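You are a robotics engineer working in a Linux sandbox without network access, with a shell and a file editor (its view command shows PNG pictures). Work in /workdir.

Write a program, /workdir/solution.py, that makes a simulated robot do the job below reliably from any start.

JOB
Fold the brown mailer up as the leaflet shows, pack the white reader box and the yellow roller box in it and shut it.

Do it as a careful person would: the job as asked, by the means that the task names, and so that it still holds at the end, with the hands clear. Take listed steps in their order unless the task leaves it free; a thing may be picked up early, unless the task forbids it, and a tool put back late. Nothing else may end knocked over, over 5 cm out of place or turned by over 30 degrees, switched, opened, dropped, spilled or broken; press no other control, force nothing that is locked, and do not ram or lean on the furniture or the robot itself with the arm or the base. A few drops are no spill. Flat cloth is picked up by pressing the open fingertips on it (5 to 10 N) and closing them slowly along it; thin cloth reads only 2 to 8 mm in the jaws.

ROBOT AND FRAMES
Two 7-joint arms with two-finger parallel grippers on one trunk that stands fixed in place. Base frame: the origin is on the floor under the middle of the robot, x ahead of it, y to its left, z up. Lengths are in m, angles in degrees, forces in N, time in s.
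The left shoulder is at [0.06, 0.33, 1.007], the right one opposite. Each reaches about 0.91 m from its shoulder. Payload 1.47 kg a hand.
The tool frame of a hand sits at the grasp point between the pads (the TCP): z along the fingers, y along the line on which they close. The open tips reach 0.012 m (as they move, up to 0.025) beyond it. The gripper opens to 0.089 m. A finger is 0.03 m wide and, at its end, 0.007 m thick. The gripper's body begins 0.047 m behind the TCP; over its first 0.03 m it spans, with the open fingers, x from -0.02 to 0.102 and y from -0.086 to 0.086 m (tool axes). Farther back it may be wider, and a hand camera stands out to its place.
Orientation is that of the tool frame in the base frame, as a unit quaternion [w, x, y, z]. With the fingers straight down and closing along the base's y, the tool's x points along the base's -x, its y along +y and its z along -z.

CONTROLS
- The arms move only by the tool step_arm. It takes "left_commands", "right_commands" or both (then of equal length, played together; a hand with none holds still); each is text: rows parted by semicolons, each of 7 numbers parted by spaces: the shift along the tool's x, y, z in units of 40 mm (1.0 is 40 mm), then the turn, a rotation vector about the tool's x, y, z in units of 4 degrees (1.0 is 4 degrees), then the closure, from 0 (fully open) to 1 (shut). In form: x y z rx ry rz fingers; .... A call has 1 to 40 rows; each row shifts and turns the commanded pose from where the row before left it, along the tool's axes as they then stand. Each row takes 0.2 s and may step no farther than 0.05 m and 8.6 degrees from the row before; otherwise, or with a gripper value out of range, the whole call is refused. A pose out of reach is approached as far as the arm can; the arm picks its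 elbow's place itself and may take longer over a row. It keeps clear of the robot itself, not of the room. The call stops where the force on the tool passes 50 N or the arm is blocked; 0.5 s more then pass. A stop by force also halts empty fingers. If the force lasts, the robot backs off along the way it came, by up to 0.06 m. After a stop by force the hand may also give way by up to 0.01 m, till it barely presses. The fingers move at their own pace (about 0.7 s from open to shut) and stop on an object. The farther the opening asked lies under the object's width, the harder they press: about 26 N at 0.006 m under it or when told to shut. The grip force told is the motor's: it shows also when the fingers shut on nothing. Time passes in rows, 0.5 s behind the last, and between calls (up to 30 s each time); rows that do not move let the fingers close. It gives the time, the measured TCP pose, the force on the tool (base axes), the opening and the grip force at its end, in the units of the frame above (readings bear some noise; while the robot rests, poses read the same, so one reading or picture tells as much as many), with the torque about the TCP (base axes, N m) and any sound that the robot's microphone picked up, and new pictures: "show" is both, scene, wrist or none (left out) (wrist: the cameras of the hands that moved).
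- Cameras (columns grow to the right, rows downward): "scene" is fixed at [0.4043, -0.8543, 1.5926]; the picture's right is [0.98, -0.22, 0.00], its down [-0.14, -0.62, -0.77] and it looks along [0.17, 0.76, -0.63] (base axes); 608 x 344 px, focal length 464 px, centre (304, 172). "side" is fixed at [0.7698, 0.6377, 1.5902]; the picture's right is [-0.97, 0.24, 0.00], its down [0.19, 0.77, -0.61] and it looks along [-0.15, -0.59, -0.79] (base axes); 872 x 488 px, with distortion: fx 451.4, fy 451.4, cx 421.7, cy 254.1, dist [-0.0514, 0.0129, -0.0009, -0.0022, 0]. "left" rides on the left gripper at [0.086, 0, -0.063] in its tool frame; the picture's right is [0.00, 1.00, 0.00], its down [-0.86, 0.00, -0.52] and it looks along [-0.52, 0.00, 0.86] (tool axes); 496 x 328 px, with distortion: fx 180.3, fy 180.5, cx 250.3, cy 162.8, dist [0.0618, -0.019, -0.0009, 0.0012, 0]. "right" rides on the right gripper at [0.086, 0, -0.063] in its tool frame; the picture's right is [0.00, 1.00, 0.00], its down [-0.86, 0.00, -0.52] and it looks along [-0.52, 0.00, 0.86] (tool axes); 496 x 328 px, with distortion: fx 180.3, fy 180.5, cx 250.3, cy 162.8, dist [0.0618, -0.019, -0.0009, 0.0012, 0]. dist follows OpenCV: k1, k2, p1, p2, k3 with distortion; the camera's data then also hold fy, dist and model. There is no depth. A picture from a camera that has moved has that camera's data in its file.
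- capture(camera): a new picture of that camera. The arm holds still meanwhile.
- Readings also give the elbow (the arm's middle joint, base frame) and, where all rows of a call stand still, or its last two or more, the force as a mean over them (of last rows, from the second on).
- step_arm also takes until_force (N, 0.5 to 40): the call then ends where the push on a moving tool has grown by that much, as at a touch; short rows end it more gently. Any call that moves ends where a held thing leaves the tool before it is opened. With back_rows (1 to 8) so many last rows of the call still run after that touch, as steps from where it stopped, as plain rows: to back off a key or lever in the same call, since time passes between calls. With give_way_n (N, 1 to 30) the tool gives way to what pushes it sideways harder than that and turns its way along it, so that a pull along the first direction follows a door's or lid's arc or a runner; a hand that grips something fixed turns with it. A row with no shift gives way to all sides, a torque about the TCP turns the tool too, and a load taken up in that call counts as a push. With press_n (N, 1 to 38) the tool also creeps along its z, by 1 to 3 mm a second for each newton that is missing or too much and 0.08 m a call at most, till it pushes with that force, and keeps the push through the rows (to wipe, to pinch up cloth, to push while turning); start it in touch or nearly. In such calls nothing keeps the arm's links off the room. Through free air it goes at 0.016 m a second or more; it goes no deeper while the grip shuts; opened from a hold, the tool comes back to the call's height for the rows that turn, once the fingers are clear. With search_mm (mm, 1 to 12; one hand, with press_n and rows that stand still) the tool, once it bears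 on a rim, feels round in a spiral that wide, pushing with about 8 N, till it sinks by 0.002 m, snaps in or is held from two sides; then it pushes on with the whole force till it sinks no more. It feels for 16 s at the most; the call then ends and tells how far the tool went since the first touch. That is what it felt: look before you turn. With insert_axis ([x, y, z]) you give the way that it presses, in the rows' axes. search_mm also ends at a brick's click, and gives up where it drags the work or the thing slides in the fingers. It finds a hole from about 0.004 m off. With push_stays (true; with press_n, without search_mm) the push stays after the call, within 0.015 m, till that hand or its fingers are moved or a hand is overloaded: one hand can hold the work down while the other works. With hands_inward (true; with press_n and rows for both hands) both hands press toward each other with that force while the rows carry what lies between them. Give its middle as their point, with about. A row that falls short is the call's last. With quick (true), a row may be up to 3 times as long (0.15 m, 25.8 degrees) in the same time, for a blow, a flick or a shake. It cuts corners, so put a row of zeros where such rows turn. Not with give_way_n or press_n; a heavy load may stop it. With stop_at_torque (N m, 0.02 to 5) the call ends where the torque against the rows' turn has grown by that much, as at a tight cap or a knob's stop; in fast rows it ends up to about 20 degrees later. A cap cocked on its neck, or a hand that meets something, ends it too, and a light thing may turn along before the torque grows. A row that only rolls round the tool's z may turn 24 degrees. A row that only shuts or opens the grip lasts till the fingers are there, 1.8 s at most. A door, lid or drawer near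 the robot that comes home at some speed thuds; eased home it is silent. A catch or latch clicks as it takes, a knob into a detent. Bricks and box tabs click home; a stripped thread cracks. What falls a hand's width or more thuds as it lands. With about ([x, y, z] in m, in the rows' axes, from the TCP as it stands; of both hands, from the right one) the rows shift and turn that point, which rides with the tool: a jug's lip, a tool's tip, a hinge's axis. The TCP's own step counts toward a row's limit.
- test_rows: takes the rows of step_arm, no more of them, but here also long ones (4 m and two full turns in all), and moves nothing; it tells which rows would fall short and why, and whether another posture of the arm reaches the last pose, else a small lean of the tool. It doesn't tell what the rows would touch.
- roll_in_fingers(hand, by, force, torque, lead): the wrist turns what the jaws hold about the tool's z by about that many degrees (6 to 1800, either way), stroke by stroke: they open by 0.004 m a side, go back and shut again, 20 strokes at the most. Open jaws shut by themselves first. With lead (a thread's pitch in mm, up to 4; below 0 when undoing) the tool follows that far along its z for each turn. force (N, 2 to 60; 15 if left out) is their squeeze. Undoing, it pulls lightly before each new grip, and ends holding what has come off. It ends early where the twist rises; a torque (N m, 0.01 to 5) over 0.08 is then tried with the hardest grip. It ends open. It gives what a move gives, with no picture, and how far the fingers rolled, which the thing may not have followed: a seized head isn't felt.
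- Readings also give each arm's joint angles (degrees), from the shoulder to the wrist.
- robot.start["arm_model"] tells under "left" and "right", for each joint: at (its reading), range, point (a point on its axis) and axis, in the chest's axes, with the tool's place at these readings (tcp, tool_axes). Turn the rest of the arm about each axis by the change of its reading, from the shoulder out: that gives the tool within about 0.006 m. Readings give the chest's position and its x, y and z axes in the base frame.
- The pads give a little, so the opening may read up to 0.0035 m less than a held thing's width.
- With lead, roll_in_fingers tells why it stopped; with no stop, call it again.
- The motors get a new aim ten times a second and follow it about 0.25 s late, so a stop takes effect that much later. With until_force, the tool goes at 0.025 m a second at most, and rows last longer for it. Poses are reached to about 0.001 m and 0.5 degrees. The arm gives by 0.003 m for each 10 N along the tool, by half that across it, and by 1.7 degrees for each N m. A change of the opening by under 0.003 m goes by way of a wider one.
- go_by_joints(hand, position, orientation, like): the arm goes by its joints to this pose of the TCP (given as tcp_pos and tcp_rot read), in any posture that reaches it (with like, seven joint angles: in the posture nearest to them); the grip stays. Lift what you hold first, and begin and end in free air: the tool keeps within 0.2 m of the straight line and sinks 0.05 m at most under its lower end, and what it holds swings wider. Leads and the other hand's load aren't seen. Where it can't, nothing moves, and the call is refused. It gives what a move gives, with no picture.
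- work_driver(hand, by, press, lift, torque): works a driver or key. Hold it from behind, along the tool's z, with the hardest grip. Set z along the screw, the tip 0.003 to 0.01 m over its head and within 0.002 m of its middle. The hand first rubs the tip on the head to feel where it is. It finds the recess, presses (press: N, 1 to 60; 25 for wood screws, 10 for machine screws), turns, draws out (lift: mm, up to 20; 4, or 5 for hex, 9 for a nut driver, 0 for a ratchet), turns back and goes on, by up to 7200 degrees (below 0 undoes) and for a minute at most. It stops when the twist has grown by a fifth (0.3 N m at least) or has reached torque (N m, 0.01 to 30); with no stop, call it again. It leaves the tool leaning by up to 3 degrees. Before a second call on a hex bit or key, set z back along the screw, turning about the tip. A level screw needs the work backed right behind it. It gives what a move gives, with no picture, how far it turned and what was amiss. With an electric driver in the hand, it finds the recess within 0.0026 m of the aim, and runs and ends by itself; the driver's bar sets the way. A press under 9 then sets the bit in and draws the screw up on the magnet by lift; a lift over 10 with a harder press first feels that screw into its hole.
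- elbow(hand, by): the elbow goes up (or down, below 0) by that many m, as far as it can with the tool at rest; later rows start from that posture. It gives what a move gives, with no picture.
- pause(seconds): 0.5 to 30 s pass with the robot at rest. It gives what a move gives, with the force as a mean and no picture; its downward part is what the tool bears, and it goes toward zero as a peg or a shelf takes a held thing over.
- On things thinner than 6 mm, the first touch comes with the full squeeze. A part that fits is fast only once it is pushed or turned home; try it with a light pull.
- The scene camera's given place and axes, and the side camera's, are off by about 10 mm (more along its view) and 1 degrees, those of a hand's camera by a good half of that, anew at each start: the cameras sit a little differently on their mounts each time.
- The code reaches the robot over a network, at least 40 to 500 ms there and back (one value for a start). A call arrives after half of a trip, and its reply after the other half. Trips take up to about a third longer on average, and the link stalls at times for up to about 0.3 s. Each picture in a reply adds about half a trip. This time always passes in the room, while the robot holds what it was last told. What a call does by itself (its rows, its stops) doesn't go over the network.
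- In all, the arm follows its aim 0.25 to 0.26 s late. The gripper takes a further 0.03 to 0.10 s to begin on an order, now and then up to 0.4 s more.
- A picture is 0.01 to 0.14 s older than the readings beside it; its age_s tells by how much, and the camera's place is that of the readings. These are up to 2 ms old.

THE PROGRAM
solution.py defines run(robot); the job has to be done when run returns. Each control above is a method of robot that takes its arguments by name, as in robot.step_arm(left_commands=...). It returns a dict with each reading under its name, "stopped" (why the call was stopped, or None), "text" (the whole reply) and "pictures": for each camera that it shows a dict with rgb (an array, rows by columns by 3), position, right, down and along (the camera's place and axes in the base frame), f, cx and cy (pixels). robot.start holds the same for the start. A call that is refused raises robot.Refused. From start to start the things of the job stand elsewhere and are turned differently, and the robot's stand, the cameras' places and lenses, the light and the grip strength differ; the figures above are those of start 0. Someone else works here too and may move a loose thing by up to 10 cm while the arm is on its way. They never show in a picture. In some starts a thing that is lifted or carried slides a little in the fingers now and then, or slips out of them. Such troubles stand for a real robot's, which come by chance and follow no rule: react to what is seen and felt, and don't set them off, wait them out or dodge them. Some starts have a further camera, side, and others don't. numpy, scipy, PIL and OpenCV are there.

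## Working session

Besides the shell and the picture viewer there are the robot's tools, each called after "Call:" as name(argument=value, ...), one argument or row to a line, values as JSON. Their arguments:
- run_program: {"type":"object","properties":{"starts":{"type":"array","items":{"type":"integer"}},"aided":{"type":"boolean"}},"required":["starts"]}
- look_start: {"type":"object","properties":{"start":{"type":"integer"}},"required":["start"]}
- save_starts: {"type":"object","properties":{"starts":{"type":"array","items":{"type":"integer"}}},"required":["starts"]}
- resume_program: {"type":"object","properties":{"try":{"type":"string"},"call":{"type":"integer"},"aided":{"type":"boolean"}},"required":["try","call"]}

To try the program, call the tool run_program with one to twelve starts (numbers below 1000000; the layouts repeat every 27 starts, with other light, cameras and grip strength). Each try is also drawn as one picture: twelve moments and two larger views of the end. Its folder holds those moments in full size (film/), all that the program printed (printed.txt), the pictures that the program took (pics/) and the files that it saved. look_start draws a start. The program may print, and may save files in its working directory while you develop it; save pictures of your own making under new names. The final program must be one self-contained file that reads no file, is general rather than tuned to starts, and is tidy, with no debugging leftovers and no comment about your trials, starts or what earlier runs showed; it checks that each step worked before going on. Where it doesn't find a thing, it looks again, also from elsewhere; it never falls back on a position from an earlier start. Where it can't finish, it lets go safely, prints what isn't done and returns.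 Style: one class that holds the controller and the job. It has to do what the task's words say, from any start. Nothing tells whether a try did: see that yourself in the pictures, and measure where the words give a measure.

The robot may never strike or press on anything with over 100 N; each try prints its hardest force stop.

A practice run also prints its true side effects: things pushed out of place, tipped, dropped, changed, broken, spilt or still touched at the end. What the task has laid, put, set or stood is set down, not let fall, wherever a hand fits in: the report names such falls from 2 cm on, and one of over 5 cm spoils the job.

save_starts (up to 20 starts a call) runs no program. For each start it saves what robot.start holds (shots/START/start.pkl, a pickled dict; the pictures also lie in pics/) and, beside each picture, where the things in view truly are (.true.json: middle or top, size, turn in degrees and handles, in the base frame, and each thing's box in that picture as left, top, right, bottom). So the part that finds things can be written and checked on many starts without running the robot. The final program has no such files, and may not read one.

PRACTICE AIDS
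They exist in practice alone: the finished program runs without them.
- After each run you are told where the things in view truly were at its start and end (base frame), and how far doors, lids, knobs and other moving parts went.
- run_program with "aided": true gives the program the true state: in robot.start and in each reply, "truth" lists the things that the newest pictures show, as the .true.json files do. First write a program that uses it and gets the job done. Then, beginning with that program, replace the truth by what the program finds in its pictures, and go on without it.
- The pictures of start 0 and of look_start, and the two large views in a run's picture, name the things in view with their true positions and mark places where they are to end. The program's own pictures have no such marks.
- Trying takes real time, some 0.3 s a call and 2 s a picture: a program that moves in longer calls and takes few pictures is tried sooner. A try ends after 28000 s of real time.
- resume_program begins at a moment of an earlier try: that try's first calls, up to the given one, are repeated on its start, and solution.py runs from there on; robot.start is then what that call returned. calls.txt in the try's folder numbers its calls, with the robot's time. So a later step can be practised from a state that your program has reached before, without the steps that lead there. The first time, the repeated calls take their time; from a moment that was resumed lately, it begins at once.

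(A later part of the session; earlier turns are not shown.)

```bash
cd /workdir && wc -l src/*.py
```

```text
  126 src/00_head.py
   46 src/05_model.py
  223 src/10_motion.py
  194 src/20_vision.py
  135 src/30_search.py
  123 src/40_slide.py
  419 src/50_fold.py
  154 src/60_pack.py
  107 src/70_shut.py
   56 src/90_run.py
 1583 total
```

```bash
cd /workdir && cat src/00_head.py src/10_motion.py src/40_slide.py
```

```text
"""Fold a roll-end mailer, pack the reader box and the roller box in it and shut it.

Lengths are in mm and angles in degrees. The mailer's frame has its origin on the bench under the
middle of the base panel, u to the right, v toward the lid and z up. A waypoint is a tuple of the
TCP's position, the tool's axes (both in the robot's frame) and the closure of the jaws.
"""
import cv2
import numpy as np
from scipy import ndimage, sparse
from scipy.sparse.csgraph import dijkstra
from scipy.spatial.transform import Rotation

BENCH = 740.0
CARD = 3.0
JAWS = 88.9
AREA = ((120, 1000), (-620, 620))  # the part of the bench that is searched, in x and y
ARM_STIFFNESS = 2.4  # N per mm
ARM_SHOVE = 0.23  # mm per N that a hand which presses down strays away from its shoulder
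RIGHT, LEFT = 1, -1
HAND = {RIGHT: 'right', LEFT: 'left'}

# Creases of the blank, and the heights and lengths that follow from them.
SIDE_U, WALL_V, HINGE_Z = 98.3, 56.5, 1.2
OUTER, TOP, STRIP = 61.0, 6.9, 128.0
LID_Z, LID, WING_U, EAR_U = 62.0, 109.7, 86.6, 95.0
RIM_U, RIM_Z = 95.0, 63.5
RESTS = {'front wall': 74, 'back wall': 65, 'ear': 76, 'outer wall': 42}  # how far up they stay by themselves
EAR_GAIN = 1.1  # degrees that a wall rises for each mm that the tip of its ear goes down
LANDED = 5.4  # height of the fingertips on the ears when they stand on the base
NOTCH = (131.0, 129.0)  # where a finger fits loosely between a back ear and a wing

# Outlines beside the blank over which the fingers pass low while they fold it.
ELBOW_ROOM = (((-255, -35), (255, -35), (255, 15), (-255, 15)), ((-90, 200), (125, 200), (125, 250), (90, 292), (-90, 292)),
              ((-165, -125), (165, -125), (165, 105), (-165, 105)))

# The things to pack: the colour of each, the share of it that the label leaves, how well a find must match
# (2 is perfect), its size, and its place in the mailer along u.
GOODS = {
    'white reader box': dict(colour='white', share=0.85, match=1.6, size=(56, 40, 18), u=27),
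    'yellow roller box': dict(colour='yellow', share=0.2, match=1.43, size=(78, 30, 18), u=-26),
}

# Ways to take a box, the best first: the wrist's lean toward the camera, its tilt across, and the jaws' skew.
# Only a hand that leans toward its camera fits under the raised lid.
GRASPS = ([(lean, tilt, skew) for skew in (0, 15, -15) for tilt in (0, 12, -12) for lean in (12, 20)]
          + [(lean, tilt, 0) for tilt in (0, 12, -12) for lean in (0, -15, -30)])

# Spheres that enclose a hand behind its fingers: middle in tool axes, and radius.
HAND_SPHERES = np.array([[90, 0, -78, 28], [0, 0, -100, 60], [0, 52, -50, 22], [0, -52, -50, 22], [0, 0, -200, 48]])
NARROW = (15, 0, 0)  # the narrow side of the fingertips, in tool axes

# Corners of the shut fingertips in tool axes, from the middle of their end.
FINGER_CORNERS = np.array([[x, side * y, -h] for x in (-15, 15) for side in (-1, 1)
                           for y, h in ((4.6, 0), (11.5, 7.5))])


def sind(angle):
    return np.sin(np.radians(angle))


def cosd(angle):
    return np.cos(np.radians(angle))


def heading(angle):
    return np.array([cosd(angle), sind(angle)])


def wrap(angle, period=360):
    return (angle + period / 2) % period - period / 2


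def rotation(axis, angle):
    """Matrix that turns about a unit axis."""
    x, y, z = axis
    cross = np.array([[0, -z, y], [z, 0, -x], [-y, x, 0]])
    return np.eye(3) + sind(angle) * cross + (1 - cosd(angle)) * cross @ cross


def yawed(angle):
    return rotation((0, 0, 1), angle)


def blend(first, second, share):
    """Axes part of the way from the first to the second."""
    return first @ Rotation.from_rotvec(share * Rotation.from_matrix(first.T @ second).as_rotvec()).as_matrix()


def downward(camera, lean=0, toward=0):
    """Tool axes with the fingers down, the camera on one bearing and the wrist leaning toward another."""
    return yawed(toward) @ rotation((0, 1, 0), lean) @ yawed(camera - toward) @ np.diag([1., -1, -1])


def sideways(wrist, camera):
    """Tool axes with the wrist in one direction from the fingers and the camera nearest to another."""
    z = -np.array(wrist, float) / np.linalg.norm(wrist)
    x = np.array(camera, float) - z * (z @ camera)
    x /= np.linalg.norm(x)
    return np.column_stack([x, np.cross(z, x), z])


def tip_reach(closure):
    """How far the fingertips stand out beyond the TCP."""
    return np.sqrt(55 ** 2 - (JAWS * (1 - closure) / 2 - 9) ** 2) - 30.04


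def closure_for(width):
    return 1 - width / JAWS


def touching(point, push, axes):
    """Place of the shut fingertips at which they just reach a card's face at the point."""
    push = np.array(push, float) / np.linalg.norm(push)
    return np.array(point, float) - push * (CARD / 2 + (FINGER_CORNERS @ axes.T @ push).max())



def swung(angle, radius):
    """Distance out from its crease and height of a point on the outer face of a raised wall."""
    return radius * cosd(angle) + 1.3 * sind(angle), HINGE_Z + radius * sind(angle) - 1.3 * cosd(angle)


def on_lid(angle, u, length, inward=0.0):
    """Point of the lid, tipped forward from upright by the angle: so far from its crease and off its middle plane."""
    return np.array([u, WALL_V - length * sind(angle) - inward * cosd(angle),
                     LID_Z + length * cosd(angle) - inward * sind(angle)])

class MailerJob:
    """Controller of both arms and the steps of the job. A step that goes wrong raises RuntimeError."""

    def __init__(self, robot):
        self.robot = robot
        self.reading = robot.start
        self.arms = robot.start['arm_model']
        self.chest = np.array(robot.start['chest position']) * 1000
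        self.aim = {side: self.pose(side) for side in HAND}
        self.unsure = {side: False for side in HAND}
        self.closure = {side: 0.0 for side in HAND}
        self.mount = {hand: np.zeros(6) for hand in HAND.values()}
        self.holds = {side: None for side in HAND}
        self.clicks = 0
        self.angle = {name: 0.0 for name in PANELS}
        self.boxes = {name: None for name in GOODS}
        self.blocked = self.reserved = np.zeros(self.bench_grid(5).shape[:2], bool)
        self.set_frame((450, 0), -90)

    # ---------------------------------------------------------------- frames and readings

    def set_frame(self, middle, yaw):
        self.origin = np.array([middle[0], middle[1], BENCH])
        self.yaw = yaw
        self.axes = yawed(yaw)

    def pose(self, side):
        w, x, y, z = self.reading[HAND[side] + '_tcp_rot']
        return np.array(self.reading[HAND[side] + '_tcp_pos']) * 1000, Rotation.from_quat([x, y, z, w]).as_matrix()

    def opening(self, side):
        return self.reading[HAND[side] + '_opening'] * 1000

    def force(self, side):
        return self.axes.T @ self.reading[HAND[side] + '_force']

    def tip(self, side, offset=(0, 0, 0)):
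        """Measured place of the fingertips in the mailer's frame."""
        position, axes = self.pose(side)
        reach = tip_reach(closure_for(self.opening(side)))
        return self.axes.T @ (position + axes @ (np.array(offset) + [0, 0, reach]) - self.origin)

    def at(self, point, axes, closure=1, offset=(0, 0, 0), side=RIGHT, place=None):
        """Waypoint that puts the fingertips, plus an offset in tool axes, at a point of the mailer's frame.

        With side LEFT everything is mirrored, so that one description serves both halves.
        With a place (x, y and yaw) the mailer is thought to lie there."""
        x, y, yaw = (*self.origin[:2], self.yaw) if place is None else place
        frame, flip = yawed(yaw) @ np.diag([side, 1, 1]), np.diag([1, side, 1])
        axes = frame @ axes @ flip
        reach = flip @ offset + [0, 0, tip_reach(closure)]
        return (x, y, BENCH) + frame @ point - axes @ reach, axes, closure

    def here(self, side, shift=(0, 0, 0), closure=None):
        """The hand's present aim, shifted in the mailer's frame."""
        position, axes = self.aim[side]
        return position + self.axes @ shift, axes, self.closure[side] if closure is None else closure

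    def shifted(self, waypoint, shift):
        return waypoint[0] + self.axes @ shift, waypoint[1], waypoint[2]

    def turned(self, waypoint, point, axis, angle):
        """The waypoint turned about a line of the mailer's frame."""
        turn = rotation(self.axes @ axis, angle)
        pivot = self.origin + self.axes @ point
        return pivot + turn @ (waypoint[0] - pivot), turn @ waypoint[1], waypoint[2]

    # ---------------------------------------------------------------- arm model

    def chain(self, side, joints):
        """TCP, tool axes, and a point and the direction of each joint's axis."""
        arm = self.arms[HAND[side]]
        turn, shift, points, directions = np.eye(3), np.zeros(3), [], []
        for point, axis, rest, joint in zip(arm['point'], arm['axis'], arm['at'], joints):
            point, axis = np.array(point) * 1000 + self.chest, np.array(axis) / np.linalg.norm(axis)
            points.append(turn @ point + shift)
            directions.append(turn @ axis)
            step = rotation(axis, joint - rest)
            shift, turn = shift + turn @ (point - step @ point), turn @ step
        tcp = turn @ (np.array(arm['tcp']) * 1000 + self.chest) + shift
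        return tcp, turn @ np.array(arm['tool_axes']).T, np.array(points), np.array(directions)

    def shoulder(self, side):
        return np.array(self.arms[HAND[side]]['point'][0]) * 1000 + self.chest

    def outward(self, side):
        """Level direction from the shoulder to the hand."""
        way = (self.aim[side][0] - self.shoulder(side)) * (1, 1, 0)
        return way / np.linalg.norm(way)

    def posture(self, side, waypoint):
        """Joint angles for a waypoint with the elbow up and the wrist bent down, and by how much they miss it."""
        arm = self.arms[HAND[side]]
        low, high = np.array(arm['range']).T + [[3], [-3]]
        low[5] = 0
        toward = waypoint[0] - self.shoulder(side)
        bearing = np.sign(arm['axis'][0][2]) * np.degrees(np.arctan2(toward[1], toward[0]))
        best = None
        for roll in (0, -115, 115):
            joints = np.array([bearing, 25, 0, 90, 0, 55, roll], float)
            for step in range(30):
                tcp, axes, points, directions = self.chain(side, joints)
                error = np.r_[waypoint[0] - tcp, 200 * Rotation.from_matrix(waypoint[1] @ axes.T).as_rotvec()]
                jacobian = np.vstack([np.cross(directions, tcp - points).T, 200 * directions.T])
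                jacobian[:, 2] = 0
                change = np.degrees(np.linalg.solve(jacobian.T @ jacobian + 100 * np.eye(7), jacobian.T @ error))
                joints = np.clip(joints + change * min(1, 25 / (np.abs(change).max() + 1e-9)), low, high)
                if np.abs(change).max() < 0.02:
                    break
            miss = np.linalg.norm(error)
            if best is None or miss < best[1]:
                best = joints, miss
            if miss < 0.5:
                break
        return best

    # ---------------------------------------------------------------- motion

    def note(self, reading):
        self.reading = reading
        self.clicks += sum(line.count('click') for line in reading['text'].split('\n') if line.startswith('heard'))

    def rows(self, paths):
        """Rows of step_arm that take the hands through their waypoints in step."""
        rows = {side: [] for side in paths}
        now = {side: self.aim[side] for side in paths}
        for index in range(max(map(len, paths.values()))):
            goal = {side: path[min(index, len(path) - 1)] for side, path in paths.items()}
            shift = {side: goal[side][0] - now[side][0] for side in paths}
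            turn = {side: Rotation.from_matrix(now[side][1].T @ goal[side][1]).as_rotvec(degrees=True)
                    for side in paths}
            count = 1
            for side in paths:
                rolls = np.linalg.norm(turn[side][:2]) < 1e-4 and np.linalg.norm(shift[side]) < 1e-4
                need = max(np.linalg.norm(shift[side]) / 40, np.linalg.norm(turn[side]) / (23.5 if rolls else 8.5))
                count = max(count, int(np.ceil(need - 1e-6)))
            for side in paths:
                axes = now[side][1]
                for _ in range(count):
                    row = [*(axes.T @ shift[side] / count / 40), *(turn[side] / count / 4), goal[side][2]]
                    rows[side].append(' '.join('%.5f' % number for number in row))
                    axes = axes @ Rotation.from_rotvec(turn[side] / count, degrees=True).as_matrix()
            now = goal
        return rows

    def move(self, paths, **options):
        """Run each hand through its list of waypoints."""
        rows = self.rows(paths)
        short = False
        for first in range(0, len(next(iter(rows.values()))), 40):
            commands = {HAND[side] + '_commands': ';'.join(lines[first:first + 40]) for side, lines in rows.items()}
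            self.note(self.robot.step_arm(**commands, **options))
            short = short or 'out of reach' in self.reading['text']
            if self.reading['stopped']:
                break
        stopped = self.reading['stopped']
        for side, path in paths.items():
            position, axes = self.pose(side)
            push = np.array(self.reading[HAND[side] + '_force'])
            self.closure[side] = path[-1][2]
            if stopped or short or 'press_n' in options:
                strain = push / ARM_STIFFNESS + ARM_SHOVE * push[2] * self.outward(side)
                self.aim[side], self.unsure[side] = (position - strain, axes), True
            elif self.unsure[side] and np.linalg.norm(push) < 2:
                self.aim[side], self.unsure[side] = (position, axes), False
            else:
                self.aim[side] = path[-1][:2]
        if stopped and 'held thing left' in stopped:
            self.move({side: self.rest_of(side, path) for side, path in paths.items()}, **options)
        elif stopped and 'until_force' not in options:
            raise RuntimeError('the arm was stopped: ' + stopped)

    def strokes(self, side, *paths):
        """Run a hand through several paths. It lags behind its aim, so it reaches a turning point only at a path's end."""
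        for path in paths:
            self.move({side: path})

    def rest_of(self, side, path):
        """The part of a path that lies ahead of the hand."""
        distances = [np.linalg.norm(waypoint[0] - self.aim[side][0]) for waypoint in path]
        return path[int(np.argmin(distances)):]

    def swing(self, side, waypoint):
        """Go to a waypoint in free air by the joints, which also unwinds the wrist."""
        x, y, z, w = Rotation.from_matrix(waypoint[1]).as_quat()
        try:
            self.note(self.robot.go_by_joints(hand=HAND[side], position=(waypoint[0] / 1000).tolist(),
                                              orientation=[float(w), float(x), float(y), float(z)],
                                              like=self.posture(side, waypoint)[0].tolist()))
        except self.robot.Refused as refusal:
            raise RuntimeError('the %s arm found no way: %s' % (HAND[side], refusal))
        self.aim[side], self.unsure[side] = self.pose(side), False
        if self.reading['stopped']:
            raise RuntimeError('the arm was stopped: ' + self.reading['stopped'])

    def push(self, side, newtons, direction, waypoints, **options):
        """Creep in a direction of the mailer's frame till the hand pushes with that force."""
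        axis = self.aim[side][1].T @ self.axes @ direction
        self.move({side: waypoints}, press_n=newtons, insert_axis=axis.tolist(), **options)

    def press(self, side, newtons, rows=6, want=None):
        """Press down and stay so. A pressing arm also shoves away from its shoulder, which is made up for.

        With want, the sideways force on the hand is then trimmed to that."""
        trim = -ARM_SHOVE * newtons * self.axes.T @ self.outward(side)
        if want is not None:
            trim[:2] -= 0.5 * np.array(want)
        shares = np.interp(range(rows), [1, rows - 3], [0, 1])
        self.push(side, newtons, (0, 0, -1), [self.here(side, trim * share) for share in shares], push_stays=True)
        for _ in range(0 if want is None else 2):
            excess = self.force(side)[:2] - want
            if np.linalg.norm(excess) < 5:
                break
            self.push(side, newtons, (0, 0, -1), [self.here(side, np.r_[0.45 * excess, 0])] * 3, push_stays=True)

    def settle(self, side, height, offset=(0, 0, 0)):
        """Bring the fingertips to a height more exactly than a plain move does."""
        for _ in range(3):
            error = height - self.tip(side, offset)[2]
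            if abs(error) < 0.25:
                break
            self.move({side: [self.here(side, (0, 0, error))]})

    # ---------------------------------------------------------------- placing the blank

    def map_bench(self, views):
        """Cells of 5 mm on which something stands, and the x of the bench's front edge."""
        grid = self.bench_grid(5)
        clear = ndimage.binary_closing(self.clear_ground(views, grid) > 0.5, np.ones((2, 2)))
        labels, _ = ndimage.label(clear)
        clear = labels == np.argmax(np.bincount(labels[clear]))
        edge = np.median(grid[clear.argmax(0), 0, 0][np.abs(grid[0, :, 1]) < 400])
        return ~clear & (grid[..., 0] > edge + 15), edge

    @staticmethod
    def footprint(yaw, extra=()):
        """Cells of 5 mm that the turned blank covers, with further outlines."""
        shape = np.zeros((131, 131), np.uint8)
        for outline in [panel[3] for panel in PANELS.values()] + list(extra):
            corners = np.array(outline) @ yawed(yaw)[:2, :2].T / 5 + 65
            cv2.fillPoly(shape, [np.int32(np.round(corners[:, ::-1]))], 1)
        return shape.astype(np.float32)

    def plan_route(self, blocked, edge):
        """Poses along which the blank slides, clear of other things, to where both arms can fold it."""
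        yaws = self.yaw - wrap(self.yaw + 90, 4) + np.arange(0, 360, 4)
        near = cv2.GaussianBlur(blocked.astype(np.float32), (0, 0), 1.2)
        crowding, cramped = (np.array([cv2.filter2D(near, -1, self.footprint(yaw, extra))[::2, ::2] for yaw in yaws])
                             for extra in ((), ELBOW_ROOM))
        yaw, x, y = np.meshgrid(yaws, np.arange(*AREA[0], 10), np.arange(*AREA[1], 10), indexing='ij')
        nearest_notch = x - NOTCH[1] * sind(yaw) - NOTCH[0] * np.abs(cosd(yaw))
        toll = 1 + crowding + (np.maximum(edge + 70 - x, 0) + np.maximum(max(320, edge + 25) - nearest_notch, 0)) / 4
        awkward = (30 * np.maximum(np.abs(wrap(yaw + 90 - y / 12)) - 2, 0) + 15 * np.abs(wrap(yaw + 90))
                   + 5 * np.maximum(np.abs(y) - 40, 0) + 8 * np.maximum(np.abs(x - 480) - 20, 0))
        nodes = np.arange(toll.size).reshape(toll.shape)
        links = [(nodes, np.roll(nodes, 1, 0)), (nodes[:, 1:], nodes[:, :-1]), (nodes[..., 1:], nodes[..., :-1])]
        first, second = (np.concatenate([link[end].ravel() for link in links]) for end in (0, 1))
        graph = sparse.coo_matrix((2 * (toll.flat[first] + toll.flat[second]), (first, second)), (toll.size,) * 2)
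        start = np.argmin(np.hypot(x - self.origin[0], y - self.origin[1]) + np.abs(wrap(yaw - self.yaw)))
        spent, before = dijkstra(graph, directed=False, indices=start, return_predecessors=True)
        path = [np.argmin(spent + (awkward + 25 * cramped + 80 * toll).ravel())]
        while path[0] != start:
            path.insert(0, before[path[0]])
        route = np.c_[x.flat[path], y.flat[path], np.unwrap(yaw.flat[path], period=360)].astype(float)
        route[:, 2] += self.yaw - route[0, 2] - wrap(self.yaw - route[0, 2])
        route[0] = *self.origin[:2], self.yaw
        return ndimage.gaussian_filter1d(np.pad(route, ((2, 2), (0, 0)), 'edge'), 1, 0, mode='nearest')

    def swept(self, route):
        """Cells of 5 mm that the blank passes over on a route, and that the hands need at its end."""
        area = np.zeros(self.bench_grid(5).shape[:2], np.float32)
        for index, (x, y, yaw) in enumerate(route):
            shape = self.footprint(yaw, ELBOW_ROOM if index == len(route) - 1 else ())
            shift = np.array([[1, 0, (y - AREA[1][0]) / 5 - 65], [0, 1, (x - AREA[0][0]) / 5 - 65]])
            area = np.maximum(area, cv2.warpAffine(shape, shift, area.shape[::-1]))
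        return area > 0.5

    def covered(self, box, margin):
        """Cells of 5 mm within a margin of a box."""
        local = (self.bench_grid(5) - box['middle']) @ yawed(box['yaw'])
        return (np.abs(local[..., :2]) < np.array(box['size'][:2]) / 2 + margin).all(-1)

    def in_notch(self, pose, side, notch, camera, out=0, z=0):
        """Waypoint with the shut fingers edgewise in the notch between an ear and a wing, for the blank at a pose.

        Their bevelled flat sides would climb the card. Far from its shoulder the hand leans to reach."""
        point = np.array([NOTCH[0] + out, NOTCH[1] + out / 4, z])
        position = self.at(point, downward(camera), side=notch, place=pose)[0]
        lean = np.clip((np.linalg.norm((position - self.shoulder(side))[:2]) - 680) / 4.5, 0, 14)
        axes = downward(camera, lean, -90 * side * notch)
        return self.at(point + (0, 0, 15 * sind(lean)), axes, side=notch, place=pose)

    def wrist_roll(self, side, waypoint):
        """Bearing of the hand's camera from the way out from its shoulder; the wrist ends near 175 either way."""
        outward, camera = waypoint[0] - self.shoulder(side), waypoint[1][:, 0]
        return wrap(np.degrees(np.arctan2(camera[1], camera[0]) - np.arctan2(outward[1], outward[0])))

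    def slide(self, route):
        """Set a finger into the notch on each side of the blank and carry it along a route between them."""
        facing = RIGHT if sind(np.mean(route[:, 2])) < 0 else LEFT
        grips = {}
        for side in HAND:
            grips[side] = min(((side, side * facing, camera) for camera in (90, 270)), key=lambda grip: max(
                abs(self.wrist_roll(side, self.in_notch(pose, *grip))) for pose in route))
            self.swing(side, self.in_notch(route[0], *grips[side], 15, 150))
        self.move({side: [self.in_notch(route[0], *grip, 4, 110)] for side, grip in grips.items()})
        if self.look():
            raise RuntimeError('the blank has been moved')
        start = *self.origin[:2], route[0, 2] + wrap(self.yaw - route[0, 2])
        self.move({side: [self.in_notch(start, *grip, 4, z) for z in (70, 35, 15, 6, 1.5)]
                   for side, grip in grips.items()})
        self.move({side: [self.here(side)] * 5 for side in HAND}, press_n=5)
        for side in HAND:
            if min(self.tip(side, (edge, 0, 0))[2] for edge in (-15, 15)) > 1.6:
                raise RuntimeError('the %s finger missed its notch' % HAND[side])
        heights = {side: self.aim[side][0][2] - self.in_notch(start, *grips[side])[0][2] for side in HAND}
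        poses = ndimage.zoom(np.vstack([start, route[1:]]), (2, 1), order=1)
        self.move({side: [self.in_notch(pose, *grip, z=heights[side]) for pose in poses]
                   for side, grip in grips.items()}, press_n=5)
        self.move({side: [self.in_notch(route[-1], *grip, out, z) for out, z in ((7, 2), (8, 20), (8, 110), (15, 150))]
                   for side, grip in grips.items()})
        self.set_frame(route[-1][:2], route[-1][2])
        self.look()

    def place_blank(self):
        """Bring the blank square in front of the robot, after taking the things to pack out of its way."""
        views = self.survey()
        seen, edge = self.map_bench(views)
        self.boxes = {name: self.find_box(name, views) for name in GOODS}
        found = [name for name in GOODS if self.boxes[name]]
        self.blocked = seen.copy()
        for name in found:
            self.blocked &= ~self.covered(self.boxes[name], 12)
        for _ in range(5):
            movable = np.any([self.blocked] + [self.covered(self.boxes[name], 2) for name in found], 0)
            route = self.plan_route(np.maximum(self.blocked, 0.15 * movable), edge)
            self.reserved = self.swept(route) | (self.bench_grid(5)[..., 0] < edge)
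            for name in found:
                if (self.reserved & self.covered(self.boxes[name], 2)).any():
                    self.set_aside(name, *self.pick_up(name))
            if np.abs((route[-1] - route[0]) / (15, 15, 3.5)).max() < 1:
                return
            turned_about = np.flatnonzero(np.diff(sind(route[:, 2]) < 0))
            self.slide(route[:turned_about[-1] + 2] if len(turned_about) else route)
        raise RuntimeError('the blank does not follow the fingers')
```

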